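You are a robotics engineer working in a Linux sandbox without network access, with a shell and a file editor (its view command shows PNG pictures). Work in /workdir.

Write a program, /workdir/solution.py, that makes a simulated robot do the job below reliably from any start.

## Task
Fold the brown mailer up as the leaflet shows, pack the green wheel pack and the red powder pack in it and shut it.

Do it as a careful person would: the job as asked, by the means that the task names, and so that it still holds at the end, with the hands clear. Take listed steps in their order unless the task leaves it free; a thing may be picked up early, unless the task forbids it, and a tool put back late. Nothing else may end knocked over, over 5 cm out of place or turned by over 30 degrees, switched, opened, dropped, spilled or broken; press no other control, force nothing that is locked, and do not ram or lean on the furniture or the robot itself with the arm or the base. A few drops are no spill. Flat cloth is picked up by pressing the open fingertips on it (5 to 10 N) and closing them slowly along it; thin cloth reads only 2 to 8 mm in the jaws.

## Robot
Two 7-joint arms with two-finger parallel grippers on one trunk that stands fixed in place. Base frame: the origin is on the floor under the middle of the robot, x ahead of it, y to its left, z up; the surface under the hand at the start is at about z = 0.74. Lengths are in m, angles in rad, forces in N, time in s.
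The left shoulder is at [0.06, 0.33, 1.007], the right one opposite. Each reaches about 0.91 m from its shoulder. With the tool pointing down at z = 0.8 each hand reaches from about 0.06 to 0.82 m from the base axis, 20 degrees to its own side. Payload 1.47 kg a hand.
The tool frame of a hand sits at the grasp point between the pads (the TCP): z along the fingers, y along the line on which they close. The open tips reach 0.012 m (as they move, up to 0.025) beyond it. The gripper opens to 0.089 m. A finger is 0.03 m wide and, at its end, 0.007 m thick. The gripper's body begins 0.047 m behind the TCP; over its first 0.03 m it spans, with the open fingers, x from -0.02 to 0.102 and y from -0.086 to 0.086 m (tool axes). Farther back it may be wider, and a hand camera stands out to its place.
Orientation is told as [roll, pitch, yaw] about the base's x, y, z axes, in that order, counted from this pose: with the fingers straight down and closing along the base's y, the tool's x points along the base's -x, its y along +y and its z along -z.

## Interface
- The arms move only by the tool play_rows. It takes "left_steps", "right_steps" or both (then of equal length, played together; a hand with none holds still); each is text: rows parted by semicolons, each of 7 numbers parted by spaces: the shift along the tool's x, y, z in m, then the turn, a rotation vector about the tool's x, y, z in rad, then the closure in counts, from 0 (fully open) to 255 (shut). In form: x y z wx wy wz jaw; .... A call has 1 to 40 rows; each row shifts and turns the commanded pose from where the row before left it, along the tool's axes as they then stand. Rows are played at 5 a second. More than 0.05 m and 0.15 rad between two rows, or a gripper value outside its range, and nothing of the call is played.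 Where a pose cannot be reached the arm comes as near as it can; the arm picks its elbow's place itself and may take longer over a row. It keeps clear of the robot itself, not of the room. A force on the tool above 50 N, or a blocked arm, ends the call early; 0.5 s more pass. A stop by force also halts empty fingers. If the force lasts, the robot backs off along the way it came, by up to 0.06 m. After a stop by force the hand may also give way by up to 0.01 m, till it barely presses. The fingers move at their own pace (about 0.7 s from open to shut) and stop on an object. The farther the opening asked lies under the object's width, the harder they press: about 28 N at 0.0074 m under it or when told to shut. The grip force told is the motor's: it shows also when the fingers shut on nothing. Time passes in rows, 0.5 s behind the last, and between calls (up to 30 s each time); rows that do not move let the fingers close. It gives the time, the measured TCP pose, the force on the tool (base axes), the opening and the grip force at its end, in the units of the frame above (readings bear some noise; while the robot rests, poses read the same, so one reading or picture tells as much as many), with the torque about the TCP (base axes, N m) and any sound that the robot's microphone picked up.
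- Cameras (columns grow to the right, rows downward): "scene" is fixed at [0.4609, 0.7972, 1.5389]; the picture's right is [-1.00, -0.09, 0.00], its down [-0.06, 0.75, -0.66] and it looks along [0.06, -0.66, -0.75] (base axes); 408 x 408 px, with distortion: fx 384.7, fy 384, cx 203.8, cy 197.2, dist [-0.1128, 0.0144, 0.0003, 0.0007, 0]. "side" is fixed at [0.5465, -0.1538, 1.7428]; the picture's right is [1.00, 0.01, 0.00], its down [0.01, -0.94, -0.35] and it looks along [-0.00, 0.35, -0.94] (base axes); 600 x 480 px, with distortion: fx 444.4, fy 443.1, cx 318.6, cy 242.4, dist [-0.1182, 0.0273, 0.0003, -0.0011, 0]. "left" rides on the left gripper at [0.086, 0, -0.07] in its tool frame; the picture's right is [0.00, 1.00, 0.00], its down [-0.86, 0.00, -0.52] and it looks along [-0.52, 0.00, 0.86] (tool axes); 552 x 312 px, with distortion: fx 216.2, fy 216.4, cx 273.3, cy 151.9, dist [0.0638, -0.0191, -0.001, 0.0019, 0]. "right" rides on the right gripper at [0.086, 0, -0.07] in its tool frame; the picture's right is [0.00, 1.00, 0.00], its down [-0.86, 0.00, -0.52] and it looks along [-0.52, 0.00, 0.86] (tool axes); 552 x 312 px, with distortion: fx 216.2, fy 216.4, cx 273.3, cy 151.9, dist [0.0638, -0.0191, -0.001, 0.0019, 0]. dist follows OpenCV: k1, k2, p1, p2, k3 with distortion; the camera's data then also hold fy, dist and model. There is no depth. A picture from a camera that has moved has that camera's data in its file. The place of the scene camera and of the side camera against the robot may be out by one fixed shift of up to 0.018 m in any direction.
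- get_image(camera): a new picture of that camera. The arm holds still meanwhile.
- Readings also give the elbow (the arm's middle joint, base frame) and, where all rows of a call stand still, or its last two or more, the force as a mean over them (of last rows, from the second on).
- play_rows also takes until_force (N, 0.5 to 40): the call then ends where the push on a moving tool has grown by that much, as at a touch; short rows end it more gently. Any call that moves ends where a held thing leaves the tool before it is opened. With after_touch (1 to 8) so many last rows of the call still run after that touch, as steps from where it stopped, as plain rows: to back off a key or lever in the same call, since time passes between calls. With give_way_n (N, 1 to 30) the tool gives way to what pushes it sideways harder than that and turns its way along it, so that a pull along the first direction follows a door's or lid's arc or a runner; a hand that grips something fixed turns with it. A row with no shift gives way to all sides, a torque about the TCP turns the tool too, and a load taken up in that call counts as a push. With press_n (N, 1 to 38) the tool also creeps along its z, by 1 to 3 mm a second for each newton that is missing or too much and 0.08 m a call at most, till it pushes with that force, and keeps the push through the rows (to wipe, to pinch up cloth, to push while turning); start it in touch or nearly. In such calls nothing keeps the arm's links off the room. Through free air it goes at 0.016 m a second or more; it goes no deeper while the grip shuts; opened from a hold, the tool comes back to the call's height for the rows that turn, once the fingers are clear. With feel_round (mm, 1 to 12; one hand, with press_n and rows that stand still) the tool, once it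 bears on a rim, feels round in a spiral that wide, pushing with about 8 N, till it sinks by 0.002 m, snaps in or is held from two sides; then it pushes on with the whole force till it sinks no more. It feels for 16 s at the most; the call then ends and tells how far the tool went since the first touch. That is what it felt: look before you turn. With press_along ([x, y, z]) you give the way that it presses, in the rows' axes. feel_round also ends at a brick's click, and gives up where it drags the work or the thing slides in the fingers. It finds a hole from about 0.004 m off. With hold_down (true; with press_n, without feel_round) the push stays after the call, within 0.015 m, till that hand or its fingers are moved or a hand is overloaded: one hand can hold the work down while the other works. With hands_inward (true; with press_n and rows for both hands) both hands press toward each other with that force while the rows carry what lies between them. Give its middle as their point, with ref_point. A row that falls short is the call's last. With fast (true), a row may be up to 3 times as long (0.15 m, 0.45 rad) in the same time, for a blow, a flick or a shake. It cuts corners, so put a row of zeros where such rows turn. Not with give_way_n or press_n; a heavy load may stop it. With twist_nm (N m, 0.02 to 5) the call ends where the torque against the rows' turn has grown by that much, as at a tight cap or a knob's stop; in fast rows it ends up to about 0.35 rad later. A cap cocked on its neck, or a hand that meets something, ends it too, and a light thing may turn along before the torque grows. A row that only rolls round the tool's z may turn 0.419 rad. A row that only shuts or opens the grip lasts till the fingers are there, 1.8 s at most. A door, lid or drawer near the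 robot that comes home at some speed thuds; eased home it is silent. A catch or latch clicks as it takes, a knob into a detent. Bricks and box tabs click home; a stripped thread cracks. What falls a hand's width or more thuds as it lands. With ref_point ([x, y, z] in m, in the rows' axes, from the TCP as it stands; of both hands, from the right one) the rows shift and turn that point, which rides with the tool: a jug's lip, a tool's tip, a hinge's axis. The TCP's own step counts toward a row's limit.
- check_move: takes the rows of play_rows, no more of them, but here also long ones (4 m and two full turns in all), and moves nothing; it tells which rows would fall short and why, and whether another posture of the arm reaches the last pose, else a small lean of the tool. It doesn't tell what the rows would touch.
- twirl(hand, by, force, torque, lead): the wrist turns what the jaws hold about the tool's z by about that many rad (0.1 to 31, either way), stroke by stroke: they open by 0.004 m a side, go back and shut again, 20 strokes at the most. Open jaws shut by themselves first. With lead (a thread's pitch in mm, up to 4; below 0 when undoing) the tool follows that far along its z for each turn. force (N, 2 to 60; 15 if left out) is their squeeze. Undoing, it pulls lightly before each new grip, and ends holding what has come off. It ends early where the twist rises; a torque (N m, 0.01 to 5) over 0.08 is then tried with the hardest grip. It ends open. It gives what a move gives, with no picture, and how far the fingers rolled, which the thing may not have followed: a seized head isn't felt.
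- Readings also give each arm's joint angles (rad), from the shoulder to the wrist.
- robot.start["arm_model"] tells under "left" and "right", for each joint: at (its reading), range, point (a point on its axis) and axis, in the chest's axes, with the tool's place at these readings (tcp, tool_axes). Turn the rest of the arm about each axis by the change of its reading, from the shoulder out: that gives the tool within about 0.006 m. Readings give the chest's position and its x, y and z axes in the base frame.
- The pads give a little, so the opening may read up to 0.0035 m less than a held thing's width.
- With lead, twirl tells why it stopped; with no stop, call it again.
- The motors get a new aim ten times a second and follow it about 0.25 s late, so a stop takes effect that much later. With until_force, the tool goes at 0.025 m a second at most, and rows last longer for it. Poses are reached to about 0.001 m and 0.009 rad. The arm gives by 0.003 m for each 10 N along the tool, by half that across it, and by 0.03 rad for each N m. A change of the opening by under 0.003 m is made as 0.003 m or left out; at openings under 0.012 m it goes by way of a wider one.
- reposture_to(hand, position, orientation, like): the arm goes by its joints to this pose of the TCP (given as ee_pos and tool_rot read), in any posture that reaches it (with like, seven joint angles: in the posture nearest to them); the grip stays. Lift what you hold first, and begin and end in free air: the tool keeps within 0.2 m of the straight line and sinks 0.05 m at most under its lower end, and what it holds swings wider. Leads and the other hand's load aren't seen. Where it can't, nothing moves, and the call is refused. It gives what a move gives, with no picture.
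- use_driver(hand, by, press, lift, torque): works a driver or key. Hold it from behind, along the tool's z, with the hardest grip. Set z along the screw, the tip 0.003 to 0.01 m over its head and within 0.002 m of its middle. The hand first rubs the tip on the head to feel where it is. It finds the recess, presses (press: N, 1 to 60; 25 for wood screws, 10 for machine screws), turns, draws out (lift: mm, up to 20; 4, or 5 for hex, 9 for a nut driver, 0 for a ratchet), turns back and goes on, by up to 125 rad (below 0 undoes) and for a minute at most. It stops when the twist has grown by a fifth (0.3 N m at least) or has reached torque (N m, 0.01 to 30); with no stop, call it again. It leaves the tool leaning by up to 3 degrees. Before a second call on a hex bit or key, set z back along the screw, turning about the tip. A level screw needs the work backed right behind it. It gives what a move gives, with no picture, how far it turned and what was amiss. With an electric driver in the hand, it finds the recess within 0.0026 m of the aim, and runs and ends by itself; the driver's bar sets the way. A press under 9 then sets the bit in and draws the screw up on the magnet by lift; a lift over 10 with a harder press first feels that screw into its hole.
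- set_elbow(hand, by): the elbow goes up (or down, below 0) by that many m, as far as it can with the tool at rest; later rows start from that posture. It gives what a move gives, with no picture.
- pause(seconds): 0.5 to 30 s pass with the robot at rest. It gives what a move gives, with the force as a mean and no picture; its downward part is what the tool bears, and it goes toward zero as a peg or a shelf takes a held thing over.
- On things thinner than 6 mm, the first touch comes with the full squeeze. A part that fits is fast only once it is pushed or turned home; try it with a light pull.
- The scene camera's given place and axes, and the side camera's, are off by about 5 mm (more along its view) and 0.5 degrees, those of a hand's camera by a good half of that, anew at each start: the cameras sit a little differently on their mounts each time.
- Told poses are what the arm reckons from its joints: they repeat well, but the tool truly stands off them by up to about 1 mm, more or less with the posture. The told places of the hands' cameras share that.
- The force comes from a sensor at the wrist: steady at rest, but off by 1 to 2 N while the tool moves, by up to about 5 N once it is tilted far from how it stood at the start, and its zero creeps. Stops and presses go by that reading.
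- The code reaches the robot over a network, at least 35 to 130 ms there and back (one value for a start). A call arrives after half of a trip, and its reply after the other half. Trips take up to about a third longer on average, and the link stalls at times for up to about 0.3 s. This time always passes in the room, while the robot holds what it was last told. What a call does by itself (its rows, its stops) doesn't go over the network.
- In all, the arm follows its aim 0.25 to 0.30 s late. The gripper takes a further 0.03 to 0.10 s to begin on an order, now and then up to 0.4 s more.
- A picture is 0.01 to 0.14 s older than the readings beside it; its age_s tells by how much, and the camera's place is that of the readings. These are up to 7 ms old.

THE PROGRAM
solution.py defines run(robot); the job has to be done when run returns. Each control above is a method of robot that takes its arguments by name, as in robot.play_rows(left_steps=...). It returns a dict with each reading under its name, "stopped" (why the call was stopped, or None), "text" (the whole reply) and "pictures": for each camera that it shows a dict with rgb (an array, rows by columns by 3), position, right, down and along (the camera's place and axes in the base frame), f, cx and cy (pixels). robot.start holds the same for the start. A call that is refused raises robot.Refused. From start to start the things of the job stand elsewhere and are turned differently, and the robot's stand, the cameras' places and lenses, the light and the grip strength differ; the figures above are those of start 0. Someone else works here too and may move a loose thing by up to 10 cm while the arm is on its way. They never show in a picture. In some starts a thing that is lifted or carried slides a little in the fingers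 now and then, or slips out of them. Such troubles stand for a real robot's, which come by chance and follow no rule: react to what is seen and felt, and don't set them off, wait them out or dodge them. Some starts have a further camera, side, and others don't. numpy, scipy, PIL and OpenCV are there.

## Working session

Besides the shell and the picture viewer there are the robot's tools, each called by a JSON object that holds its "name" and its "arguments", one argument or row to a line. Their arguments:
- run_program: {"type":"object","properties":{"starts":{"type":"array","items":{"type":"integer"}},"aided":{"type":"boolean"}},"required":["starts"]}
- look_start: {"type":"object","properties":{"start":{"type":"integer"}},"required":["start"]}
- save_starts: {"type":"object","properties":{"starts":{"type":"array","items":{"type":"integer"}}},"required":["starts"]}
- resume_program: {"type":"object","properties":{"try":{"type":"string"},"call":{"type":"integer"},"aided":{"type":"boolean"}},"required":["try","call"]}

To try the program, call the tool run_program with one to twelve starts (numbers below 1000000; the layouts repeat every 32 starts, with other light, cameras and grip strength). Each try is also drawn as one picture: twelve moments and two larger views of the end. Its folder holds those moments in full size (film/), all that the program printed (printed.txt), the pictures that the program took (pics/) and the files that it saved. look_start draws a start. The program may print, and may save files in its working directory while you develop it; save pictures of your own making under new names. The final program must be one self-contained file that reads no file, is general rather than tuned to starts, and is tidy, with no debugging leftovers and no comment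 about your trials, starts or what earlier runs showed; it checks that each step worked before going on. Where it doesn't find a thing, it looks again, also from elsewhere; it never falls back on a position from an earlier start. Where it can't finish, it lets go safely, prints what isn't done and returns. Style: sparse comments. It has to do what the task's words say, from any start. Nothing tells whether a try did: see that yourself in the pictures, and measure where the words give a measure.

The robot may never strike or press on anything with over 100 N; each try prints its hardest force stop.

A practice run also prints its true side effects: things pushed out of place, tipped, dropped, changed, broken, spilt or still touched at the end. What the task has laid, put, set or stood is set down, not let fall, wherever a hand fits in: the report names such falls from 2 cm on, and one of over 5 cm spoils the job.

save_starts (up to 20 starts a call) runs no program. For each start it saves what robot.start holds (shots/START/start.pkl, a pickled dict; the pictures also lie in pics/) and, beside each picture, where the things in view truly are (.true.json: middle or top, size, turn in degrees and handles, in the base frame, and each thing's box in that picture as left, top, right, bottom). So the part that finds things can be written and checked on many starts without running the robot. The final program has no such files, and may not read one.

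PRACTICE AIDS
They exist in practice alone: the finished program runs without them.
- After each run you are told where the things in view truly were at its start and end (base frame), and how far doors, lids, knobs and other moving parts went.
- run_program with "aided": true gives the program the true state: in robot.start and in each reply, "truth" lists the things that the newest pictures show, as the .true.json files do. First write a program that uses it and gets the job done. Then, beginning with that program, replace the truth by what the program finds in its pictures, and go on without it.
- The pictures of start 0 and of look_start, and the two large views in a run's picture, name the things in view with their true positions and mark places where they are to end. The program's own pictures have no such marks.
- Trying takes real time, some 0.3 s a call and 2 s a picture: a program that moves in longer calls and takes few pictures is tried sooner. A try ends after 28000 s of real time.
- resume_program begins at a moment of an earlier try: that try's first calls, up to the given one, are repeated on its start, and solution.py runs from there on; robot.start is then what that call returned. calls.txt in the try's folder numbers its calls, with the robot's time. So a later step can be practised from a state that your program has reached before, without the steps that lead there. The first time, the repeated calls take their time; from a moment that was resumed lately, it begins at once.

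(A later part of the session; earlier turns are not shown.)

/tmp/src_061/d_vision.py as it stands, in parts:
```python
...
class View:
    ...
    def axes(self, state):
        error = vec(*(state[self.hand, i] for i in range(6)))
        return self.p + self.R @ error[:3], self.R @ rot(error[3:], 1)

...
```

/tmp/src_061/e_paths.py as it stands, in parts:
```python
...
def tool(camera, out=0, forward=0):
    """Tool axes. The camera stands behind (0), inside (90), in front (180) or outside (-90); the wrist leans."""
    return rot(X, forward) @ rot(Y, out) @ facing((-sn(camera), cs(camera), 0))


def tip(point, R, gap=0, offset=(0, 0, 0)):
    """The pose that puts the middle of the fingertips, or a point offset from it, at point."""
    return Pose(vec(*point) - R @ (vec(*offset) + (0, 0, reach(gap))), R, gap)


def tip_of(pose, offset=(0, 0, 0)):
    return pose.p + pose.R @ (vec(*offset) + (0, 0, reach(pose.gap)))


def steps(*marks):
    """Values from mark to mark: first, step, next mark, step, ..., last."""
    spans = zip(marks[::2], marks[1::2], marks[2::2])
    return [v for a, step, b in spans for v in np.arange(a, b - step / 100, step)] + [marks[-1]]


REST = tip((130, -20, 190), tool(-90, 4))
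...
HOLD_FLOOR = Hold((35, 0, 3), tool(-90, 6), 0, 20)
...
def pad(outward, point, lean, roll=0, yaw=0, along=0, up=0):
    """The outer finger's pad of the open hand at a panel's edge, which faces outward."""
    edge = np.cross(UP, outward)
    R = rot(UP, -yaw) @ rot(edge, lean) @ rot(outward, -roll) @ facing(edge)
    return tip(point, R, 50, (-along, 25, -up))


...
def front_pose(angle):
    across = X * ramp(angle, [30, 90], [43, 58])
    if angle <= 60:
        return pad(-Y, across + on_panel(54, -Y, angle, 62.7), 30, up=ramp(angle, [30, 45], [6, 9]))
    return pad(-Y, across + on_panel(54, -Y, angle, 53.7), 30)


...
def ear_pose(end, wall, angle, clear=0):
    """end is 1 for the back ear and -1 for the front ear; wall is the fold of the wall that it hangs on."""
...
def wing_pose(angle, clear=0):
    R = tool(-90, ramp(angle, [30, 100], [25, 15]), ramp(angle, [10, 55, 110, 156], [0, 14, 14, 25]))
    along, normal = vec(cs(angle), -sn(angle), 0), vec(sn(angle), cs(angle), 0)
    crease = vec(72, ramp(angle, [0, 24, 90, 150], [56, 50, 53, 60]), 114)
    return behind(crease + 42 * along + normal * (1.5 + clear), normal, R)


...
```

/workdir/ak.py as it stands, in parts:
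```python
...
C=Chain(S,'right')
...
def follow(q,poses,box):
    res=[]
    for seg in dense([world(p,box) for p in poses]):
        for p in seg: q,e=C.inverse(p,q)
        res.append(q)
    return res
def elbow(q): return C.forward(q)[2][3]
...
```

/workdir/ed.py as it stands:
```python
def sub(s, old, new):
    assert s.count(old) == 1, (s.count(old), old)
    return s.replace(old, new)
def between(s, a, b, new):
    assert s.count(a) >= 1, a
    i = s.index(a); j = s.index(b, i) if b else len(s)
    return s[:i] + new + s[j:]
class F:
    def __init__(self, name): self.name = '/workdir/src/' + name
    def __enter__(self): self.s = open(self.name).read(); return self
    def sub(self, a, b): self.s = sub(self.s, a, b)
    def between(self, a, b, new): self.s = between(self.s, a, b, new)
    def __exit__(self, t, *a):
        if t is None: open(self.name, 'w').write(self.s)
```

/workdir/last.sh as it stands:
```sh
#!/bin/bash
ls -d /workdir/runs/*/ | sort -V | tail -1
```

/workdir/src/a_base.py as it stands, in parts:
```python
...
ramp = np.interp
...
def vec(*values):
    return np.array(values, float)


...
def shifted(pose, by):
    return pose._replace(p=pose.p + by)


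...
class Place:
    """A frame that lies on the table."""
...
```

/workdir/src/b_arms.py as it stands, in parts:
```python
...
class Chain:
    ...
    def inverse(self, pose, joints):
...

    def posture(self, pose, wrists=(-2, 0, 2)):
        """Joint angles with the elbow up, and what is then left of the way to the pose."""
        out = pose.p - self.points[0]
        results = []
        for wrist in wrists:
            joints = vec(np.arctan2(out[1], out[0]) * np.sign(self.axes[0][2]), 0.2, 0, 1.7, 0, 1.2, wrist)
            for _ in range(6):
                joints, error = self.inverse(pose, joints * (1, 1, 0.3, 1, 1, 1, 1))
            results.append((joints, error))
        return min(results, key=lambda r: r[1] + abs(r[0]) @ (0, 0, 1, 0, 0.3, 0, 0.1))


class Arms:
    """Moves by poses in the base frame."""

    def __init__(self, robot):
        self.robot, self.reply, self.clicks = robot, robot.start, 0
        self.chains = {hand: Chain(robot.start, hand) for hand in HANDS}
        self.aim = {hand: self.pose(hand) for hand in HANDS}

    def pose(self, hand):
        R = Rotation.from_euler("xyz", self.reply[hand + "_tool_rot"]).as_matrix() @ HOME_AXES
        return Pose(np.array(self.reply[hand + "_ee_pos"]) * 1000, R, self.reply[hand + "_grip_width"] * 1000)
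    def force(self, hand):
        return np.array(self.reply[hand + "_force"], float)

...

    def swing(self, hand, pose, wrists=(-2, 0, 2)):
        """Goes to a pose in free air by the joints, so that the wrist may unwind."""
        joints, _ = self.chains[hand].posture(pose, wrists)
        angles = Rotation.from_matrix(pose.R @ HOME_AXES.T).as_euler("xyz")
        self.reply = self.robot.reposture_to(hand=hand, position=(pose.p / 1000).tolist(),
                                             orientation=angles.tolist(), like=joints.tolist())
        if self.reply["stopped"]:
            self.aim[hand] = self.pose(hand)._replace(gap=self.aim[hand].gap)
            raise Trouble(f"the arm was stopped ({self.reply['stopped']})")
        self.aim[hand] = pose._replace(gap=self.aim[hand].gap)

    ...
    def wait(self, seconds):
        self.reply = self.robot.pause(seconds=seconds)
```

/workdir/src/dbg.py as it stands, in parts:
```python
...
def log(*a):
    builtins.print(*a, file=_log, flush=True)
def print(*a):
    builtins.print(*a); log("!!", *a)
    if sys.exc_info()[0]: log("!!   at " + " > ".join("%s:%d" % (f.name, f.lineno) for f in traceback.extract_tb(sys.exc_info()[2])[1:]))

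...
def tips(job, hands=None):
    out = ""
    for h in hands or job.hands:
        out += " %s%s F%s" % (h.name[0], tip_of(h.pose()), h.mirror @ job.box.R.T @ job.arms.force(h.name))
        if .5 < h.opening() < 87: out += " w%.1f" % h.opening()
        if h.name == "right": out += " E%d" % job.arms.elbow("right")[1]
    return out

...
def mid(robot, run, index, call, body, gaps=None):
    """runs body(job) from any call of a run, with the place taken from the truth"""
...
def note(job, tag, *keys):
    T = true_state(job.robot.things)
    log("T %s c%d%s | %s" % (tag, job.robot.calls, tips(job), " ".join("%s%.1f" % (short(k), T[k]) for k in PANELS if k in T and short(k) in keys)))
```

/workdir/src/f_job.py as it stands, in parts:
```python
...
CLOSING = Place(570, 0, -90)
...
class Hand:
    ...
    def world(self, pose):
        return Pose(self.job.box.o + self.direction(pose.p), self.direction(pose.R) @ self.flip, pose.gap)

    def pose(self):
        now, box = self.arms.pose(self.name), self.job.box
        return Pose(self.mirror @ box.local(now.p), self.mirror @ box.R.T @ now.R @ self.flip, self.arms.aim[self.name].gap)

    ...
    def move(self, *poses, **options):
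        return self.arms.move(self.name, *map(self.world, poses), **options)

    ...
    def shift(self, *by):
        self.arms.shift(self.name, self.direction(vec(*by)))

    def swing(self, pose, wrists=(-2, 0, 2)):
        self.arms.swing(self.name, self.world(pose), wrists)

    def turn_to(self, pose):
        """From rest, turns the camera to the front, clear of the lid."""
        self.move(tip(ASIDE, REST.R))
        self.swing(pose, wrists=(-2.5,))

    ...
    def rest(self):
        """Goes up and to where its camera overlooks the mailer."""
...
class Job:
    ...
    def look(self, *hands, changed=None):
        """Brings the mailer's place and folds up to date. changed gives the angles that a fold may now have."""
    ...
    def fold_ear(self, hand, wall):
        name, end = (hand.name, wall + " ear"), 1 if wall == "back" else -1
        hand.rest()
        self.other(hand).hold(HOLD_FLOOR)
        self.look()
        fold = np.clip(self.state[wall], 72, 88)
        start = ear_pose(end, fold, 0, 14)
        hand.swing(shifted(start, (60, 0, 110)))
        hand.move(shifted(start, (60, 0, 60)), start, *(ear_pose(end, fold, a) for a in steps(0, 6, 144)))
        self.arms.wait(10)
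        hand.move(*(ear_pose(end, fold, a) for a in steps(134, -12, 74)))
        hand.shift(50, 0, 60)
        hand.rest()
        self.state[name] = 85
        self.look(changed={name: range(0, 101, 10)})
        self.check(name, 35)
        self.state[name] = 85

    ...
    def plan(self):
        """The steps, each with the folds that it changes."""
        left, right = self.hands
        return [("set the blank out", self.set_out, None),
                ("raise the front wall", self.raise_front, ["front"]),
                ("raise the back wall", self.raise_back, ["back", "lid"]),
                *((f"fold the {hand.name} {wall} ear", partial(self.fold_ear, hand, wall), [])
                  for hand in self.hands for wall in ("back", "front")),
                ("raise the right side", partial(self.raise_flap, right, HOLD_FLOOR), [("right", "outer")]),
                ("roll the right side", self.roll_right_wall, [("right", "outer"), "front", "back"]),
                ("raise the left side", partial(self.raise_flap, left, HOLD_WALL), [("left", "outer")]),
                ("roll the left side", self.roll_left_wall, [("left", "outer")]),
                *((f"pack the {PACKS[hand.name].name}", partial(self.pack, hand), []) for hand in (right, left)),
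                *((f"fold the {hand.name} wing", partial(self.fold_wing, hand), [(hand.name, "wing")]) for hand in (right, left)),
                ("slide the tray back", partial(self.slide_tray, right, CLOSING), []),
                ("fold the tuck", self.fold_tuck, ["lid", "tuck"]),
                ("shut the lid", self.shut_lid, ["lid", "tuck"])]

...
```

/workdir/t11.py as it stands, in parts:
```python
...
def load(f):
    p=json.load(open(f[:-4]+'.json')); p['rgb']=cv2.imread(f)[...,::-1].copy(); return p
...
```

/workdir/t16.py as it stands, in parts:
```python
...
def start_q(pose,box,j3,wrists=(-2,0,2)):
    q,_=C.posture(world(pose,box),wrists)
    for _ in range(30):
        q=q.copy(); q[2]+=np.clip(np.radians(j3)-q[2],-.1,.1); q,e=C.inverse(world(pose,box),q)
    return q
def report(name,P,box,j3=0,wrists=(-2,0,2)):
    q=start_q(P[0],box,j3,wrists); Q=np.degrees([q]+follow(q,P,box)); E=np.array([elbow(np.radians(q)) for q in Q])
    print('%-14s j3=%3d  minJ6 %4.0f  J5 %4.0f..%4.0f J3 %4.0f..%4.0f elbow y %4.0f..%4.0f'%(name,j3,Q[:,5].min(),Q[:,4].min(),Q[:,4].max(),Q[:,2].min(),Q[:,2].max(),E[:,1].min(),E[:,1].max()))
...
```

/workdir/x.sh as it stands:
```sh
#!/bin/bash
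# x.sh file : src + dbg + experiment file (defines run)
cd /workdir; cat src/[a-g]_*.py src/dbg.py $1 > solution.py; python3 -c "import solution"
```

```bash
cd /workdir; cat > t17.py <<'EOF'
from t16 import *
for box in (Place(484,0,-88),Place(474,-6,-93)):
    start=ear_pose(1,72,0,14); P=[shifted(start,(60,0,110)),shifted(start,(60,0,60)),start]+[ear_pose(1,72,a) for a in list(steps(0,6,144))+list(steps(134,-12,74))]
    for j3 in (-45,-60,-75): report('ear',P,box,j3)
    st=wing_pose(0,14)
    for j3 in (-45,-25,15,30): report('wing',[shifted(st,(90,-50,50)),shifted(st,(60,0,30)),st]+[wing_pose(a) for a in list(steps(0,6,156))+list(steps(146,-12,74))],box,j3)
    for j3 in (-60,-30,20,40): report('front',[pad(-Y,(40,-125,110),6),pad(-Y,(28,-117,0),6)]+[front_pose(a) for a in list(steps(30,3,135))+list(steps(130,-10,70))]+[pad(-Y,(58,-88,100),15),REST],box,j3)
    print()
box=Place(484,0,-88)
q=start_q(shifted(ear_pose(1,72,0,14),(60,0,110)),box,-60); print(np.degrees(q),elbow(q))
EOF
python3 t17.py
```

```text
ear            j3=-45  minJ6   14  J5   58.. 116 J3  -45.. -26 elbow y -255..-203
ear            j3=-60  minJ6   22  J5   65.. 114 J3  -60.. -45 elbow y -218..-166
ear            j3=-75  minJ6   36  J5   74.. 116 J3  -73.. -61 elbow y -175..-112
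wing           j3=-45  minJ6    7  J5   25..  48 J3  -45.. -31 elbow y -310..-242
wing           j3=-25  minJ6    6  J5   20..  43 J3  -25.. -13 elbow y -319..-271
wing           j3= 15  minJ6    5  J5   -3..  37 J3   15..  26 elbow y -335..-295
wing           j3= 30  minJ6    5  J5  -12..  34 J3   28..  40 elbow y -352..-303
front          j3=-60  minJ6    0  J5  -13..  26 J3 -118.. -44 elbow y -319..-173
front          j3=-30  minJ6    2  J5  -37..   8 J3  -80.. -25 elbow y -435..-199
front          j3= 20  minJ6    2  J5  -40..  -5 J3  -79..  20 elbow y -425..-202
front          j3= 40  minJ6    2  J5  -40..  -3 J3  -79..  40 elbow y -425..-202

ear            j3=-45  minJ6    8  J5   56.. 127 J3  -45.. -20 elbow y -277..-214
ear            j3=-60  minJ6   14  J5   61.. 123 J3  -60.. -38 elbow y -245..-187
ear            j3=-75  minJ6   25  J5   70.. 120 J3  -73.. -57 elbow y -199..-144
wing           j3=-45  minJ6    4  J5   11..  47 J3  -45.. -31 elbow y -346..-258
wing           j3=-25  minJ6    4  J5   -0..  42 J3  -25.. -10 elbow y -337..-284
wing           j3= 15  minJ6    5  J5  -19..  40 J3   15..  31 elbow y -332..-301
wing           j3= 30  minJ6    5  J5  -26..  40 J3   30..  47 elbow y -344..-303
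front          j3=-60  minJ6    4  J5  -16..  24 J3 -128.. -45 elbow y -329..-171
front          j3=-30  minJ6    5  J5  -32..  12 J3 -140.. -26 elbow y -314..-197
front          j3= 20  minJ6    5  J5  -32..  12 J3 -140..  20 elbow y -301..-197
front          j3= 40  minJ6    5  J5  -32..  12 J3 -140..  40 elbow y -295..-197

[ 53.  32. -60. 110.  65.  76.  52.] [ 203. -218. 1243.]
```

```bash
cd /workdir; cat > t18.py <<'EOF'
from t16 import *
print(np.degrees(C.limits).T)
box=Place(484,0,-88)
P=[pad(-Y,(40,-125,110),6),pad(-Y,(28,-117,0),6)]+[front_pose(a) for a in list(steps(30,15,135))+list(steps(130,-20,70))]+[pad(-Y,(58,-88,100),15),REST]
q=start_q(P[0],box,0)
for p,q in zip(P[1:],follow(q,P,box)): print(tip_of(p),np.degrees(q),elbow(q))
for s in (2,3,5,6):
    for i in (4,14):
        try: r=pickle.load(open(f'runs/061_start{s}/job{i}.pkl','rb'))['reply']; print(s,i,np.degrees(r['right_joint angles']),np.array(r['right_elbow'])*1000)
        except FileNotFoundError: pass
EOF
python3 t18.py
```

```text
[[-175. -116. -175.   -3. -175.  -95. -175.]
 [ 175.  118.  175.  181.  175.  178.  175.]]
[ 28. -92.   3.] [ 43.  15.  -1. 138. -10.  23. 140.] [ 153. -243. 1276.]
[ 43. -84.  39.] [118.  21. -75. 151. -39.   2. 175.] [  49. -203. 1276.]
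[ 47. -73.  49.] [118.  18. -76. 150. -39.   4. 173.] [  55. -214. 1281.]
[ 50. -60.  60.] [117.  16. -77. 149. -40.   6. 171.] [  63. -224. 1285.]
[ 54. -48.  65.] [114.  15. -76. 148. -40.   6. 169.] [  70. -228. 1287.]
[ 58. -34.  68.] [108.  15. -72. 146. -38.   6. 166.] [  78. -227. 1286.]
[ 58. -20.  66.] [101.  16. -66. 145. -36.   5. 162.] [  87. -221. 1283.]
[58. -7. 61.] [ 94.  18. -60. 143. -33.   4. 160.] [  97. -212. 1278.]
[58.  5. 53.] [ 88.  20. -54. 141. -31.   3. 157.] [ 107. -202. 1272.]
[58.  1. 56.] [ 90.  19. -56. 142. -31.   3. 158.] [ 104. -205. 1274.]
[ 58. -15.  65.] [ 99.  17. -64. 144. -35.   5. 161.] [  90. -218. 1281.]
[ 58. -34.  68.] [108.  15. -72. 146. -38.   6. 165.] [  78. -227. 1286.]
[ 53. -52.  64.] [115.  15. -77. 148. -40.   6. 169.] [  68. -227. 1286.]
[ 58. -64. 106.] [116.  -9. -77. 140. -33.  34. 153.] [ 121. -339. 1298.]
[130. -20. 190.] [112. -27. -79. 122. -26.  63. 133.] [ 154. -425. 1273.]
2 4 [114.  24. -98. 120.  30.  66.  88.] [  63. -208. 1279.]
3 4 [ 133.   11. -112.  123.   16.   60.  103.] [  72. -271. 1299.]
3 14 [  2.  -4.  22. 123.   6.  59. 111.] [  90. -309. 1302.]
5 4 [ 122.   18. -103.  122.   24.   63.   95.] [  63. -237. 1290.]
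5 14 [  2.  -3.  21. 122.   6.  59. 107.] [  95. -310. 1302.]
6 4 [ 119.   19. -102.  122.   26.   63.   93.] [  63. -230. 1287.]
6 14 [ -2.  -3.  25. 122.   6.  59. 107.] [  95. -309. 1302.]
```

```bash
cd /workdir; python3 - <<'EOF'
from ed import *
with F('b_arms.py') as f:
    f.between('    def posture(self, pose', '\n\nclass Arms', '''    def posture(self, pose, wrists=(-2, 0, 2), twist=0):
        """Joint angles with the elbow up and the upper arm twisted so, and what is then left of the way to the pose."""
        out = pose.p - self.points[0]
        results = []
        for wrist in wrists:
            joints = vec(np.arctan2(out[1], out[0]) * np.sign(self.axes[0][2]) - twist, 0.2, twist, 1.7, 0, 1.2, wrist)
            for _ in range(6):
                joints[2] += 0.7 * (twist - joints[2])
                joints, error = self.inverse(pose, joints)
            results.append((joints, error))
        return min(results, key=lambda r: r[1] + abs(r[0][2] - twist) + 0.3 * abs(r[0][4]) + 0.1 * abs(r[0][6]))
''')
    f.sub('def swing(self, hand, pose, wrists=(-2, 0, 2)):', 'def swing(self, hand, pose, **posture):')
    f.sub('.posture(pose, wrists)\n', '.posture(pose, **posture)\n')
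with F('f_job.py') as f:
    f.sub('''    def swing(self, pose, wrists=(-2, 0, 2)):
        self.arms.swing(self.name, self.world(pose), wrists)''', '''    def swing(self, pose, **posture):
        self.arms.swing(self.name, self.world(pose), **posture)''')
    f.sub('''        hand.swing(shifted(start, (60, 0, 110)))
''', '''        # With the elbow turned in, the wrist stays bent, and the elbow does not wander toward the wall.
        hand.swing(shifted(start, (60, 0, 110)), twist=-1.2 if wall == "back" else 0)
''')
    f.sub('''                *((f"fold the {hand.name} wing", partial(self.fold_wing, hand), [(hand.name, "wing")]) for hand in (right, left)),
                ("slide the tray back", partial(self.slide_tray, right, CLOSING), []),
''', '''                ("slide the tray back", partial(self.slide_tray, right, CLOSING), []),
                *((f"fold the {hand.name} wing", partial(self.fold_wing, hand), [(hand.name, "wing")]) for hand in (right, left)),
''')
with F('dbg.py') as f:
    f.sub('''out += " E%d" % job.arms.elbow("right")[1]''', '''out += " E%d J%d" % (job.arms.elbow("right")[1], 57.3 * job.arms.reply["right_joint angles"][5])''')
EOF
cat > t19.py <<'EOF'
from t16 import *
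for box in (Place(484,0,-88),Place(474,-6,-93)):
    q,e=C.posture(world(shifted(ear_pose(1,72,0,14),(60,0,110)),box),twist=-1.2); print(np.degrees(q),e,elbow(q))
st=wing_pose(0,14)
for box in (CLOSING,Place(565,-8,-93)): report('wing',[REST,shifted(st,(90,-50,50)),shifted(st,(60,0,30)),st]+[wing_pose(a) for a in list(steps(0,6,156))+list(steps(146,-12,74))],box,0)
EOF
python3 t19.py
cat > exp/x20.py <<'EOF'
def run(robot):
    def body(job):
        h = job.right; job.left.holding = HOLD_FLOOR
        def show(tag): log(tag, "elbow", job.arms.elbow("right"), np.array(job.arms.reply["right_joint angles"]) * 57.3); note(job, "", "B", "rbe")
        start = ear_pose(1, 72, 0, 14)
        h.swing(shifted(start, (60, 0, 110)), twist=-1.2); show("swung")
        h.move(shifted(start, (60, 0, 60)), start); show("start")
        for a in range(0, 144, 24): h.move(*(ear_pose(1, 72, a + d) for d in (6, 12, 18, 24))); show(a + 24)
        job.arms.wait(10)
        for a in (134, 110, 86): h.move(ear_pose(1, 72, a), ear_pose(1, 72, a - 12)); show(a - 12)
        h.shift(50, 0, 60); show("up"); h.rest(); show("rest")
    mid(robot, "062_start2", 5, 153, body)
EOF
./x.sh exp/x20.py
```

```text
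[ 57.  36. -67. 110.  70.  80.  50.] 0.001302959666005718 [ 205. -197. 1231.]
[ 61.  26. -67. 120.  65.  71.  53.] 0.0017745303280152086 [ 174. -225. 1261.]
wing           j3=  0  minJ6   11  J5    4..  35 J3   -3..   3 elbow y -322..-259
wing           j3=  0  minJ6    9  J5    4..  36 J3   -5..   1 elbow y -323..-261
```

{"name": "resume_program", "arguments": {
  "try": "062_start2",
  "call": 153,
  "aided": true
}}

```text
start 2: the program ran to its end; ended at 375 s after 14 calls; force stops 0; side effects: ml box is still touched; picture: runs/064_start2/film.png
truly, at the start (base frame, m): brown mailer middle [0.525, 0.081, 0.741], turned 49.0 degrees; green wheel pack middle [0.592, 0.399, 0.75], turned -137.0 degrees; brown mailer inside top [0.522, 0.084, 0.743], turned 49.0 degrees; red powder pack middle [0.566, -0.211, 0.749], turned -56.0 degrees; brown mailer left inner wall middle [0.404, -0.058, 0.741], turned to 0.0 degrees (shut 90.0, open 0.0); brown mailer left wall top middle [0.426, -0.032, 0.741], turned to 0.0 degrees (shut 90.0, open 0.0); brown mailer left front ear middle [0.52, -0.053, 0.741], turned to -0.0 degrees (shut 90.0, open 0.0); brown mailer left outer wall middle [0.449, -0.006, 0.741], turned to -0.0 degrees (shut 90.0, open 0.0); brown mailer left back ear middle [0.393, 0.058, 0.741], turned to 0.0 degrees (shut 90.0, open 0.0); brown mailer front wall middle [0.589, 0.025, 0.741], turned to 0.0 degrees (shut 90.0, open 0.0); brown mailer lid middle [0.397, 0.193, 0.741], turned to -0.0 degrees (shut 90.0, open 0.0); brown mailer right lid wing middle [0.46, 0.264, 0.741], turned to 0.0 degrees (shut 90.0, open 0.0); brown mailer back wall middle [0.461, 0.137, 0.741], turned to -0.0 degrees (shut 90.0, open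 0.0); brown mailer tuck flap middle [0.337, 0.245, 0.741], turned to -0.0 degrees (shut 90.0, open 0.0); brown mailer right back ear middle [0.53, 0.214, 0.741], turned to 0.0 degrees (shut 90.0, open 0.0); brown mailer left lid wing middle [0.335, 0.121, 0.741], turned to 0.0 degrees (shut 90.0, open 0.0)
truly, at the end (base frame, m): brown mailer middle [0.488, -0.003, 0.741], turned -86.0 degrees; green wheel pack middle [0.592, 0.399, 0.75], turned -137.0 degrees; brown mailer inside top [0.492, -0.003, 0.743], turned -86.0 degrees; red powder pack middle [0.591, -0.302, 0.749], turned -55.0 degrees; brown mailer left front ear middle [0.445, 0.076, 0.776], turned to 84.7 degrees (shut 90.0, open 0.0); brown mailer left back ear middle [0.523, 0.082, 0.777], turned to 82.1 degrees (shut 90.0, open 0.0); brown mailer front wall middle [0.427, -0.007, 0.772], turned to 76.4 degrees (shut 90.0, open 0.0); brown mailer back wall middle [0.551, 0.001, 0.772], turned to 72.9 degrees (shut 90.0, open 0.0); brown mailer left outer wall middle [0.481, 0.111, 0.742], turned to 0.1 degrees (shut 90.0, open 0.0); brown mailer left wall top middle [0.479, 0.146, 0.742], turned to -0.4 degrees (shut 90.0, open 0.0); brown mailer right back ear middle [0.533, -0.083, 0.777], turned to 85.3 degrees (shut 90.0, open 0.0); brown mailer lid middle [0.575, 0.002, 0.852], turned to 0.7 degrees (shut 90.0, open 0.0); brown mailer left lid wing middle [0.569, 0.097, 0.852], turned to 0.0 degrees (shut 90.0, open 0.0); brown mailer left inner wall middle [0.476, 0.18, 0.742], turned to 0.4 degrees (shut 90.0, open 0.0); brown mailer right lid wing middle [0.581, -0.093, 0.852], turned to 1.3 degrees (shut 90.0, open 0.0); brown mailer right front ear middle [0.434, -0.111, 0.771], turned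 to -0.0 degrees (shut 90.0, open 0.0)
truly, parts that move: brown mailer left inner wall turns from 90 (shut) to 0 (open) degrees: 0 at the start, 0 to 0.6 on the way, 0.4 at the end; brown mailer left wall top turns from 90 (shut) to 0 (open) degrees: 0 at the start, -2.3 to 0 on the way, -0.4 at the end; brown mailer left front ear turns from 90 (shut) to 0 (open) degrees: -0 at the start, -0 to 142.9 on the way, 84.7 at the end; brown mailer left outer wall turns from 90 (shut) to 0 (open) degrees: -0 at the start, -0.1 to 0.1 on the way, 0.1 at the end; brown mailer left back ear turns from 90 (shut) to 0 (open) degrees: 0 at the start, -1.5 to 138.8 on the way, 82.1 at the end; brown mailer front wall turns from 90 (shut) to 0 (open) degrees: 0 at the start, -0.1 to 132.6 on the way, 76.4 at the end; brown mailer lid turns from 90 (shut) to 0 (open) degrees: -0 at the start, -0.1 to 10.2 on the way, 0.7 at the end; brown mailer right lid wing turns from 90 (shut) to 0 (open) degrees: 0 at the start, -1 to 2.5 on the way, 1.3 at the end
```

```bash
cd /workdir; grep -v '^   \. ' $(./last.sh)log.txt | cut -c1-200 | sed -E 's/ l\[[^]]*\] F\[[^]]*\]//'
```

```text
== 5 experiment c144 t330 g[-392.9  133.3   10. ] y-51 r[306.3  83.4   9. ] y31
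swung elbow [ 214.9 -204.  1227.1] [ 52.5  36.8 -62.9 106.5  68.1  81.   50.5]
T  c154 r[186.2  83.3 123.4] F[-0.1 -0.5  0.6] E-204 J81 | B70.7 rbe-1.3
start elbow [ 238.  -169.  1183.1] [ 52.1  47.  -52.  107.6  80.3  72.   46. ]
T  c155 r[127.   83.1  13.4] F[-0.3 -0.2  0.6] E-169 J72 | B70.7 rbe-1.3
24 elbow [ 199.1 -169.1 1214.8] [ 60.9  39.2 -55.2 120.7  86.7  62.6  35. ]
T  c156 r[124.5  57.1  22.7] F[0.9 0.2 0.2] E-169 J62 | B84.5 rbe20.8
48 elbow [ 169.9 -177.1 1238. ] [ 67.5  32.6 -54.8 131.2 103.1  51.3  14.4]
T  c157 r[116.5  47.2  26.3] F[1.7 0.3 1. ] E-177 J51 | B88.1 rbe37.6
72 elbow [ 153.  -178.1 1245.9] [ 72.4  30.  -54.5 134.6 111.2  44.8   7.6]
T  c158 r[104.5  37.5  26.6] F[1.7 0.4 1.1] E-178 J44 | B90.2 rbe66.5
96 elbow [ 126.9 -165.  1245.9] [ 82.   29.9 -54.9 134.4 112.4  30.8  14. ]
T  c159 r[91.5 26.7 24. ] F[ 2.  -0.4  1.4] E-165 J30 | B89.4 rbe96.7
120 elbow [ 124. -159. 1242.] [ 82.7  30.9 -52.5 132.2 106.1  27.1  23.6]
T  c160 r[76.6 25.1 20.4] F[ 1.3 -0.8  1. ] E-159 J27 | B83.3 rbe121.9
144 elbow [ 130.9 -151.9 1235. ] [ 80.6  32.9 -51.  128.8  97.8  28.9  33.3]
T  c161 r[63.4 33.2 17.8] F[ 0.9 -1.   0.9] E-151 J28 | B75.5 rbe144.2
122 elbow [ 126. -161. 1243.] [ 81.9  30.6 -51.8 131.9 104.9  27.   24.6]
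T  c163 r[75.3 25.5 20.3] F[ 0.9 -0.5  0.7] E-161 J26 | B73.4 rbe121.4
98 elbow [ 126.  -165.8 1247. ] [ 81.8  29.5 -53.5 134.2 113.   28.5  13.9]
T  c164 r[90.4 25.4 22.7] F[ 0.6 -0.7  0.5] E-165 J28 | B73.1 rbe97.4
74 elbow [ 150.1 -176.  1245.1] [ 73.7  30.1 -55.  134.7 111.3  43.8   8.3]
T  c165 r[103.1  36.4  26.1] F[ 0.2 -0.4  1.2] E-176 J43 | B72.9 rbe85.3
up elbow [ 129.9 -239.  1282. ] [ 76.9  16.5 -65.4 137.9  93.8  39.8  14.3]
T  c166 r[151.8  37.3  85.7] F[ 0.3 -0.5  1. ] E-239 J39 | B72.9 rbe85.3
rest elbow [ 100.9 -320.1 1302. ] [ 58.4  -2.6 -34.6 122.    2.5  58.5 109. ]
T  c167 r[130.4 -19.3 190.3] F[ 0.5 -0.1 -0.2] E-320 J58 | B72.9 rbe85.3
== END c167 t375 done | e(0.1 -0.1 -0.1) F76 B73 lfe85 lbe82 rbe85 g[-395.   129.3   10. ] y-51 r[304.5  83.9   9. ] y31
```

```bash
cd /workdir; cat > exp/x21.py <<'EOF'
def run(robot):
    def body(job):
        h = job.left
        for hand in job.hands: hand.rest()
        job.state.update(front=76, back=66); job.look()
        top = 7 + (91 - min(job.state["front"], job.state["back"])) / 1.13; log("top", top)
        def at(z, gap): return tip((81, ramp(z, [30, 90], [2, -18]), z), tool(180, 0, 9))._replace(gap=gap)
        h.turn_to(shifted(at(150, 0), 140 * X))
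        h.move(shifted(at(110, 30), 70 * X), at(90, 30), at(top, 30)); note(job, "above", "F", "B")
        h.move(*[at(top, 0)] * 4); note(job, "pinched", "F", "B")
        for z in np.arange(top - 6, -8, -3):
            h.move(at(z, 0), step=2); note(job, "down %.0f" % z, "F", "B")
            if tip_of(h.pose())[2] < 6.5 or job.arms.force("left")[2] > 28: break
        for _ in range(7):
            h.shift(0, 0, 2); note(job, "up", "F", "B")
            if tip_of(h.pose())[2] > 11: break
        job.arms.wait(10); note(job, "waited", "F", "B")
    mid(robot, "062_start2", 8, 236, body)
EOF
./x.sh exp/x21.py
```

```text
(no output)
```

{"name": "resume_program", "arguments": {
  "try": "062_start2",
  "call": 236,
  "aided": true
}}

```text
start 2: the program ran to its end; ended at 591 s after 26 calls; force stops 0; side effects: ml box left front ear is still touched; ml box left back ear is still touched; picture: runs/065_start2/film.png
truly, at the start (base frame, m): brown mailer middle [0.525, 0.081, 0.741], turned 49.0 degrees; green wheel pack middle [0.592, 0.399, 0.75], turned -137.0 degrees; brown mailer inside top [0.522, 0.084, 0.743], turned 49.0 degrees; red powder pack middle [0.566, -0.211, 0.749], turned -56.0 degrees; brown mailer left inner wall middle [0.404, -0.058, 0.741], turned to 0.0 degrees (shut 90.0, open 0.0); brown mailer left wall top middle [0.426, -0.032, 0.741], turned to 0.0 degrees (shut 90.0, open 0.0); brown mailer left front ear middle [0.52, -0.053, 0.741], turned to -0.0 degrees (shut 90.0, open 0.0); brown mailer left outer wall middle [0.449, -0.006, 0.741], turned to -0.0 degrees (shut 90.0, open 0.0); brown mailer left back ear middle [0.393, 0.058, 0.741], turned to 0.0 degrees (shut 90.0, open 0.0); brown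 mailer front wall middle [0.589, 0.025, 0.741], turned to 0.0 degrees (shut 90.0, open 0.0); brown mailer lid middle [0.397, 0.193, 0.741], turned to -0.0 degrees (shut 90.0, open 0.0); brown mailer right lid wing middle [0.46, 0.264, 0.741], turned to 0.0 degrees (shut 90.0, open 0.0); brown mailer back wall middle [0.461, 0.137, 0.741], turned to -0.0 degrees (shut 90.0, open 0.0); brown mailer tuck flap middle [0.337, 0.245, 0.741], turned to -0.0 degrees (shut 90.0, open 0.0); brown mailer right back ear middle [0.53, 0.214, 0.741], turned to 0.0 degrees (shut 90.0, open 0.0); brown mailer left lid wing middle [0.335, 0.121, 0.741], turned to 0.0 degrees (shut 90.0, open 0.0)
truly, at the end (base frame, m): brown mailer middle [0.492, -0.001, 0.742], turned -86.0 degrees; green wheel pack middle [0.592, 0.399, 0.75], turned -137.0 degrees; brown mailer inside top [0.496, 0.0, 0.743], turned -86.0 degrees; red powder pack middle [0.591, -0.302, 0.749], turned -55.0 degrees; brown mailer left front ear middle [0.457, 0.077, 0.771], turned to 89.7 degrees (shut 90.0, open 0.0); brown mailer left back ear middle [0.518, 0.082, 0.773], turned to 89.6 degrees (shut 90.0, open 0.0); brown mailer left outer wall middle [0.483, 0.114, 0.742], turned to 0.4 degrees (shut 90.0, open 0.0); brown mailer left wall top middle [0.48, 0.149, 0.742], turned to -0.4 degrees (shut 90.0, open 0.0); brown mailer front wall middle [0.439, -0.005, 0.773], turned to 92.5 degrees (shut 90.0, open 0.0); brown mailer back wall middle [0.548, 0.004, 0.773], turned to 86.0 degrees (shut 90.0, open 0.0); brown mailer left lid wing middle [0.546, 0.099, 0.857], turned to 0.0 degrees (shut 90.0, open 0.0); brown mailer left inner wall middle [0.478, 0.183, 0.742], turned to 0.3 degrees (shut 90.0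, open 0.0); brown mailer right lid wing middle [0.56, -0.091, 0.857], turned to 1.1 degrees (shut 90.0, open 0.0); brown mailer lid middle [0.553, 0.004, 0.857], turned to 0.4 degrees (shut 90.0, open 0.0); brown mailer right inner wall middle [0.504, -0.161, 0.806], turned to 1.3 degrees (shut 90.0, open 0.0); brown mailer tuck flap middle [0.558, 0.005, 0.937], turned to 0.2 degrees (shut 90.0, open 0.0)
truly, parts that move: brown mailer left inner wall turns from 90 (shut) to 0 (open) degrees: 0 at the start, 0 to 0.4 on the way, 0.3 at the end; brown mailer left wall top turns from 90 (shut) to 0 (open) degrees: 0 at the start, -0.4 to 0 on the way, -0.4 at the end; brown mailer left front ear turns from 90 (shut) to 0 (open) degrees: -0 at the start, -0 to 93.9 on the way, 89.7 at the end; brown mailer left outer wall turns from 90 (shut) to 0 (open) degrees: -0 at the start, -0 to 0.4 on the way, 0.4 at the end; brown mailer left back ear turns from 90 (shut) to 0 (open) degrees: 0 at the start, 0 to 93.7 on the way, 89.6 at the end; brown mailer front wall turns from 90 (shut) to 0 (open) degrees: 0 at the start, 0 to 92.6 on the way, 92.5 at the end; brown mailer lid turns from 90 (shut) to 0 (open) degrees: -0 at the start, -0 to 0.7 on the way, 0.4 at the end; brown mailer right lid wing turns from 90 (shut) to 0 (open) degrees: 0 at the start, 0 to 1.4 on the way, 1.1 at the end
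```

```bash
cd /workdir; grep -v '^   \. ' $(./last.sh)log.txt | cut -c1-200 | sed -E 's/ r\[[^]]*\] F\[[^]]*\]//'
```

```text
== 8 experiment c236 t550 g[-389.9  131.1   10. ] y-51
 L0 c239 t552 lr ag0.87/295 at(491 -1 -85) e(-1.2 -0.6 0.3) | F76 B66/66
top 29.23249961454897
T above c242 l[81.4  2.1 28.6] F[-0.6  0.8 -1. ] w29.9 E-310 J59 | F75.6 B65.8
T pinched c243 l[81.4  2.1 29.2] F[-0.4  1.  -0.9] w3.3 E-310 J59 | F75.5 B65.8
T down 23 c244 l[78.9  2.3 29.1] F[ 0.7 -3.6  9.9] w3.3 E-310 J59 | F75.5 B65.6
T down 20 c245 l[77.4  2.4 29.2] F[ 0.5 -6.2 15.1] w3.3 E-310 J59 | F75.6 B65.6
T down 17 c246 l[76.1  2.5 29. ] F[-0.4 -7.4 19. ] w3.3 E-310 J59 | F75.8 B65.7
T down 14 c247 l[75.3  3.  28.4] F[-0.5 -7.2 21. ] w3.3 E-310 J59 | F76.6 B66.0
T down 11 c248 l[74.4  3.8 26.2] F[-0.7 -6.3 21.9] w3.3 E-310 J59 | F79.3 B67.4
T down 8 c249 l[76.6  4.9 20.4] F[ 0.  -3.8 17.8] w3.3 E-310 J59 | F85.3 B72.8
T down 5 c250 l[77.3  4.6 15.7] F[-0.4 -2.2 14.3] w3.3 E-310 J59 | F90.1 B77.8
T down 2 c251 l[76.9  4.5 13.6] F[ 0.6 -4.3 17.4] w2.9 E-310 J59 | F92.6 B80.3
T down -1 c252 l[76.8  4.6 13.5] F[ 2.6 -6.7 23.5] w2.9 E-310 J59 | F92.6 B80.3
T down -4 c253 l[76.6  4.5 12.4] F[ 3.8 -8.4 27.9] w3.3 E-310 J59 | F92.6 B81.5
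T down -7 c254 l[76.5  4.3  9.8] F[  3.8 -10.5  29.4] w3.3 E-310 J59 | F92.6 B84.7
T up c255 l[76.4  4.1  8.5] F[ 2.1 -8.2 24.6] w3.3 E-310 J59 | F92.6 B85.9
T up c256 l[76.5  4.2  8.5] F[-0.4 -5.4 20.2] w3.3 E-310 J59 | F92.6 B86.0
T up c257 l[76.5  4.2  8.5] F[-0.1 -4.9 16.6] w3.3 E-310 J59 | F92.6 B86.0
T up c258 l[76.6  4.2  8.5] F[-2.6 -0.8 11.4] w3.3 E-310 J59 | F92.6 B86.0
T up c259 l[76.6  4.2  8.5] F[-2.8 -0.3  8.1] w3.3 E-310 J59 | F92.5 B86.0
T up c260 l[78.4  3.6  8.6] F[-1.8  0.3  4.2] w2.9 E-310 J59 | F92.5 B86.0
T up c261 l[79.5  3.5  8.9] F[-1.2 -0.3  1.8] w3.3 E-310 J59 | F92.5 B86.0
T waited c262 l[80.4  2.9  8.5] F[-1.2  0.1  2.2] w3.3 E-310 J59 | F92.5 B86.0
== END c262 t591 done | e(0.2 -0.8 0.3) F92 B86 lfe90 lbe90 rfe88 g[-390.1  133.8   10. ] y-52
```

```bash
cd /workdir && ls && wc -l src/*.py
```

```text
ak.py
b.sh
camlib.py
cl.py
coll.py
ed.py
exp
geo.py
kin.py
last.sh
leaf.py
lg.sh
lib0.py
mk.sh
model.py
mont.py
pics
poses.pkl
rect.py
runs
shots
sm.py
solution.py
src
start0
steps.py
steps_050.py
summ.py
t1.py
t10.py
t11.py
t12.py
t13.py
t14.py
t15.py
t16.py
t17.py
t18.py
t19.py
t2.py
t3.py
t4.py
t5.py
t6.py
t7.py
t8.py
t9.py
tab.py
v
vc.py
vd.py
ve.py
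vt.py
x.sh
   92 src/a_base.py
  161 src/b_arms.py
   70 src/c_model.py
  219 src/d_vision.py
  151 src/dbg.py
  193 src/e_paths.py
  683 src/f_job.py
   11 src/g_run.py
 1580 total
```

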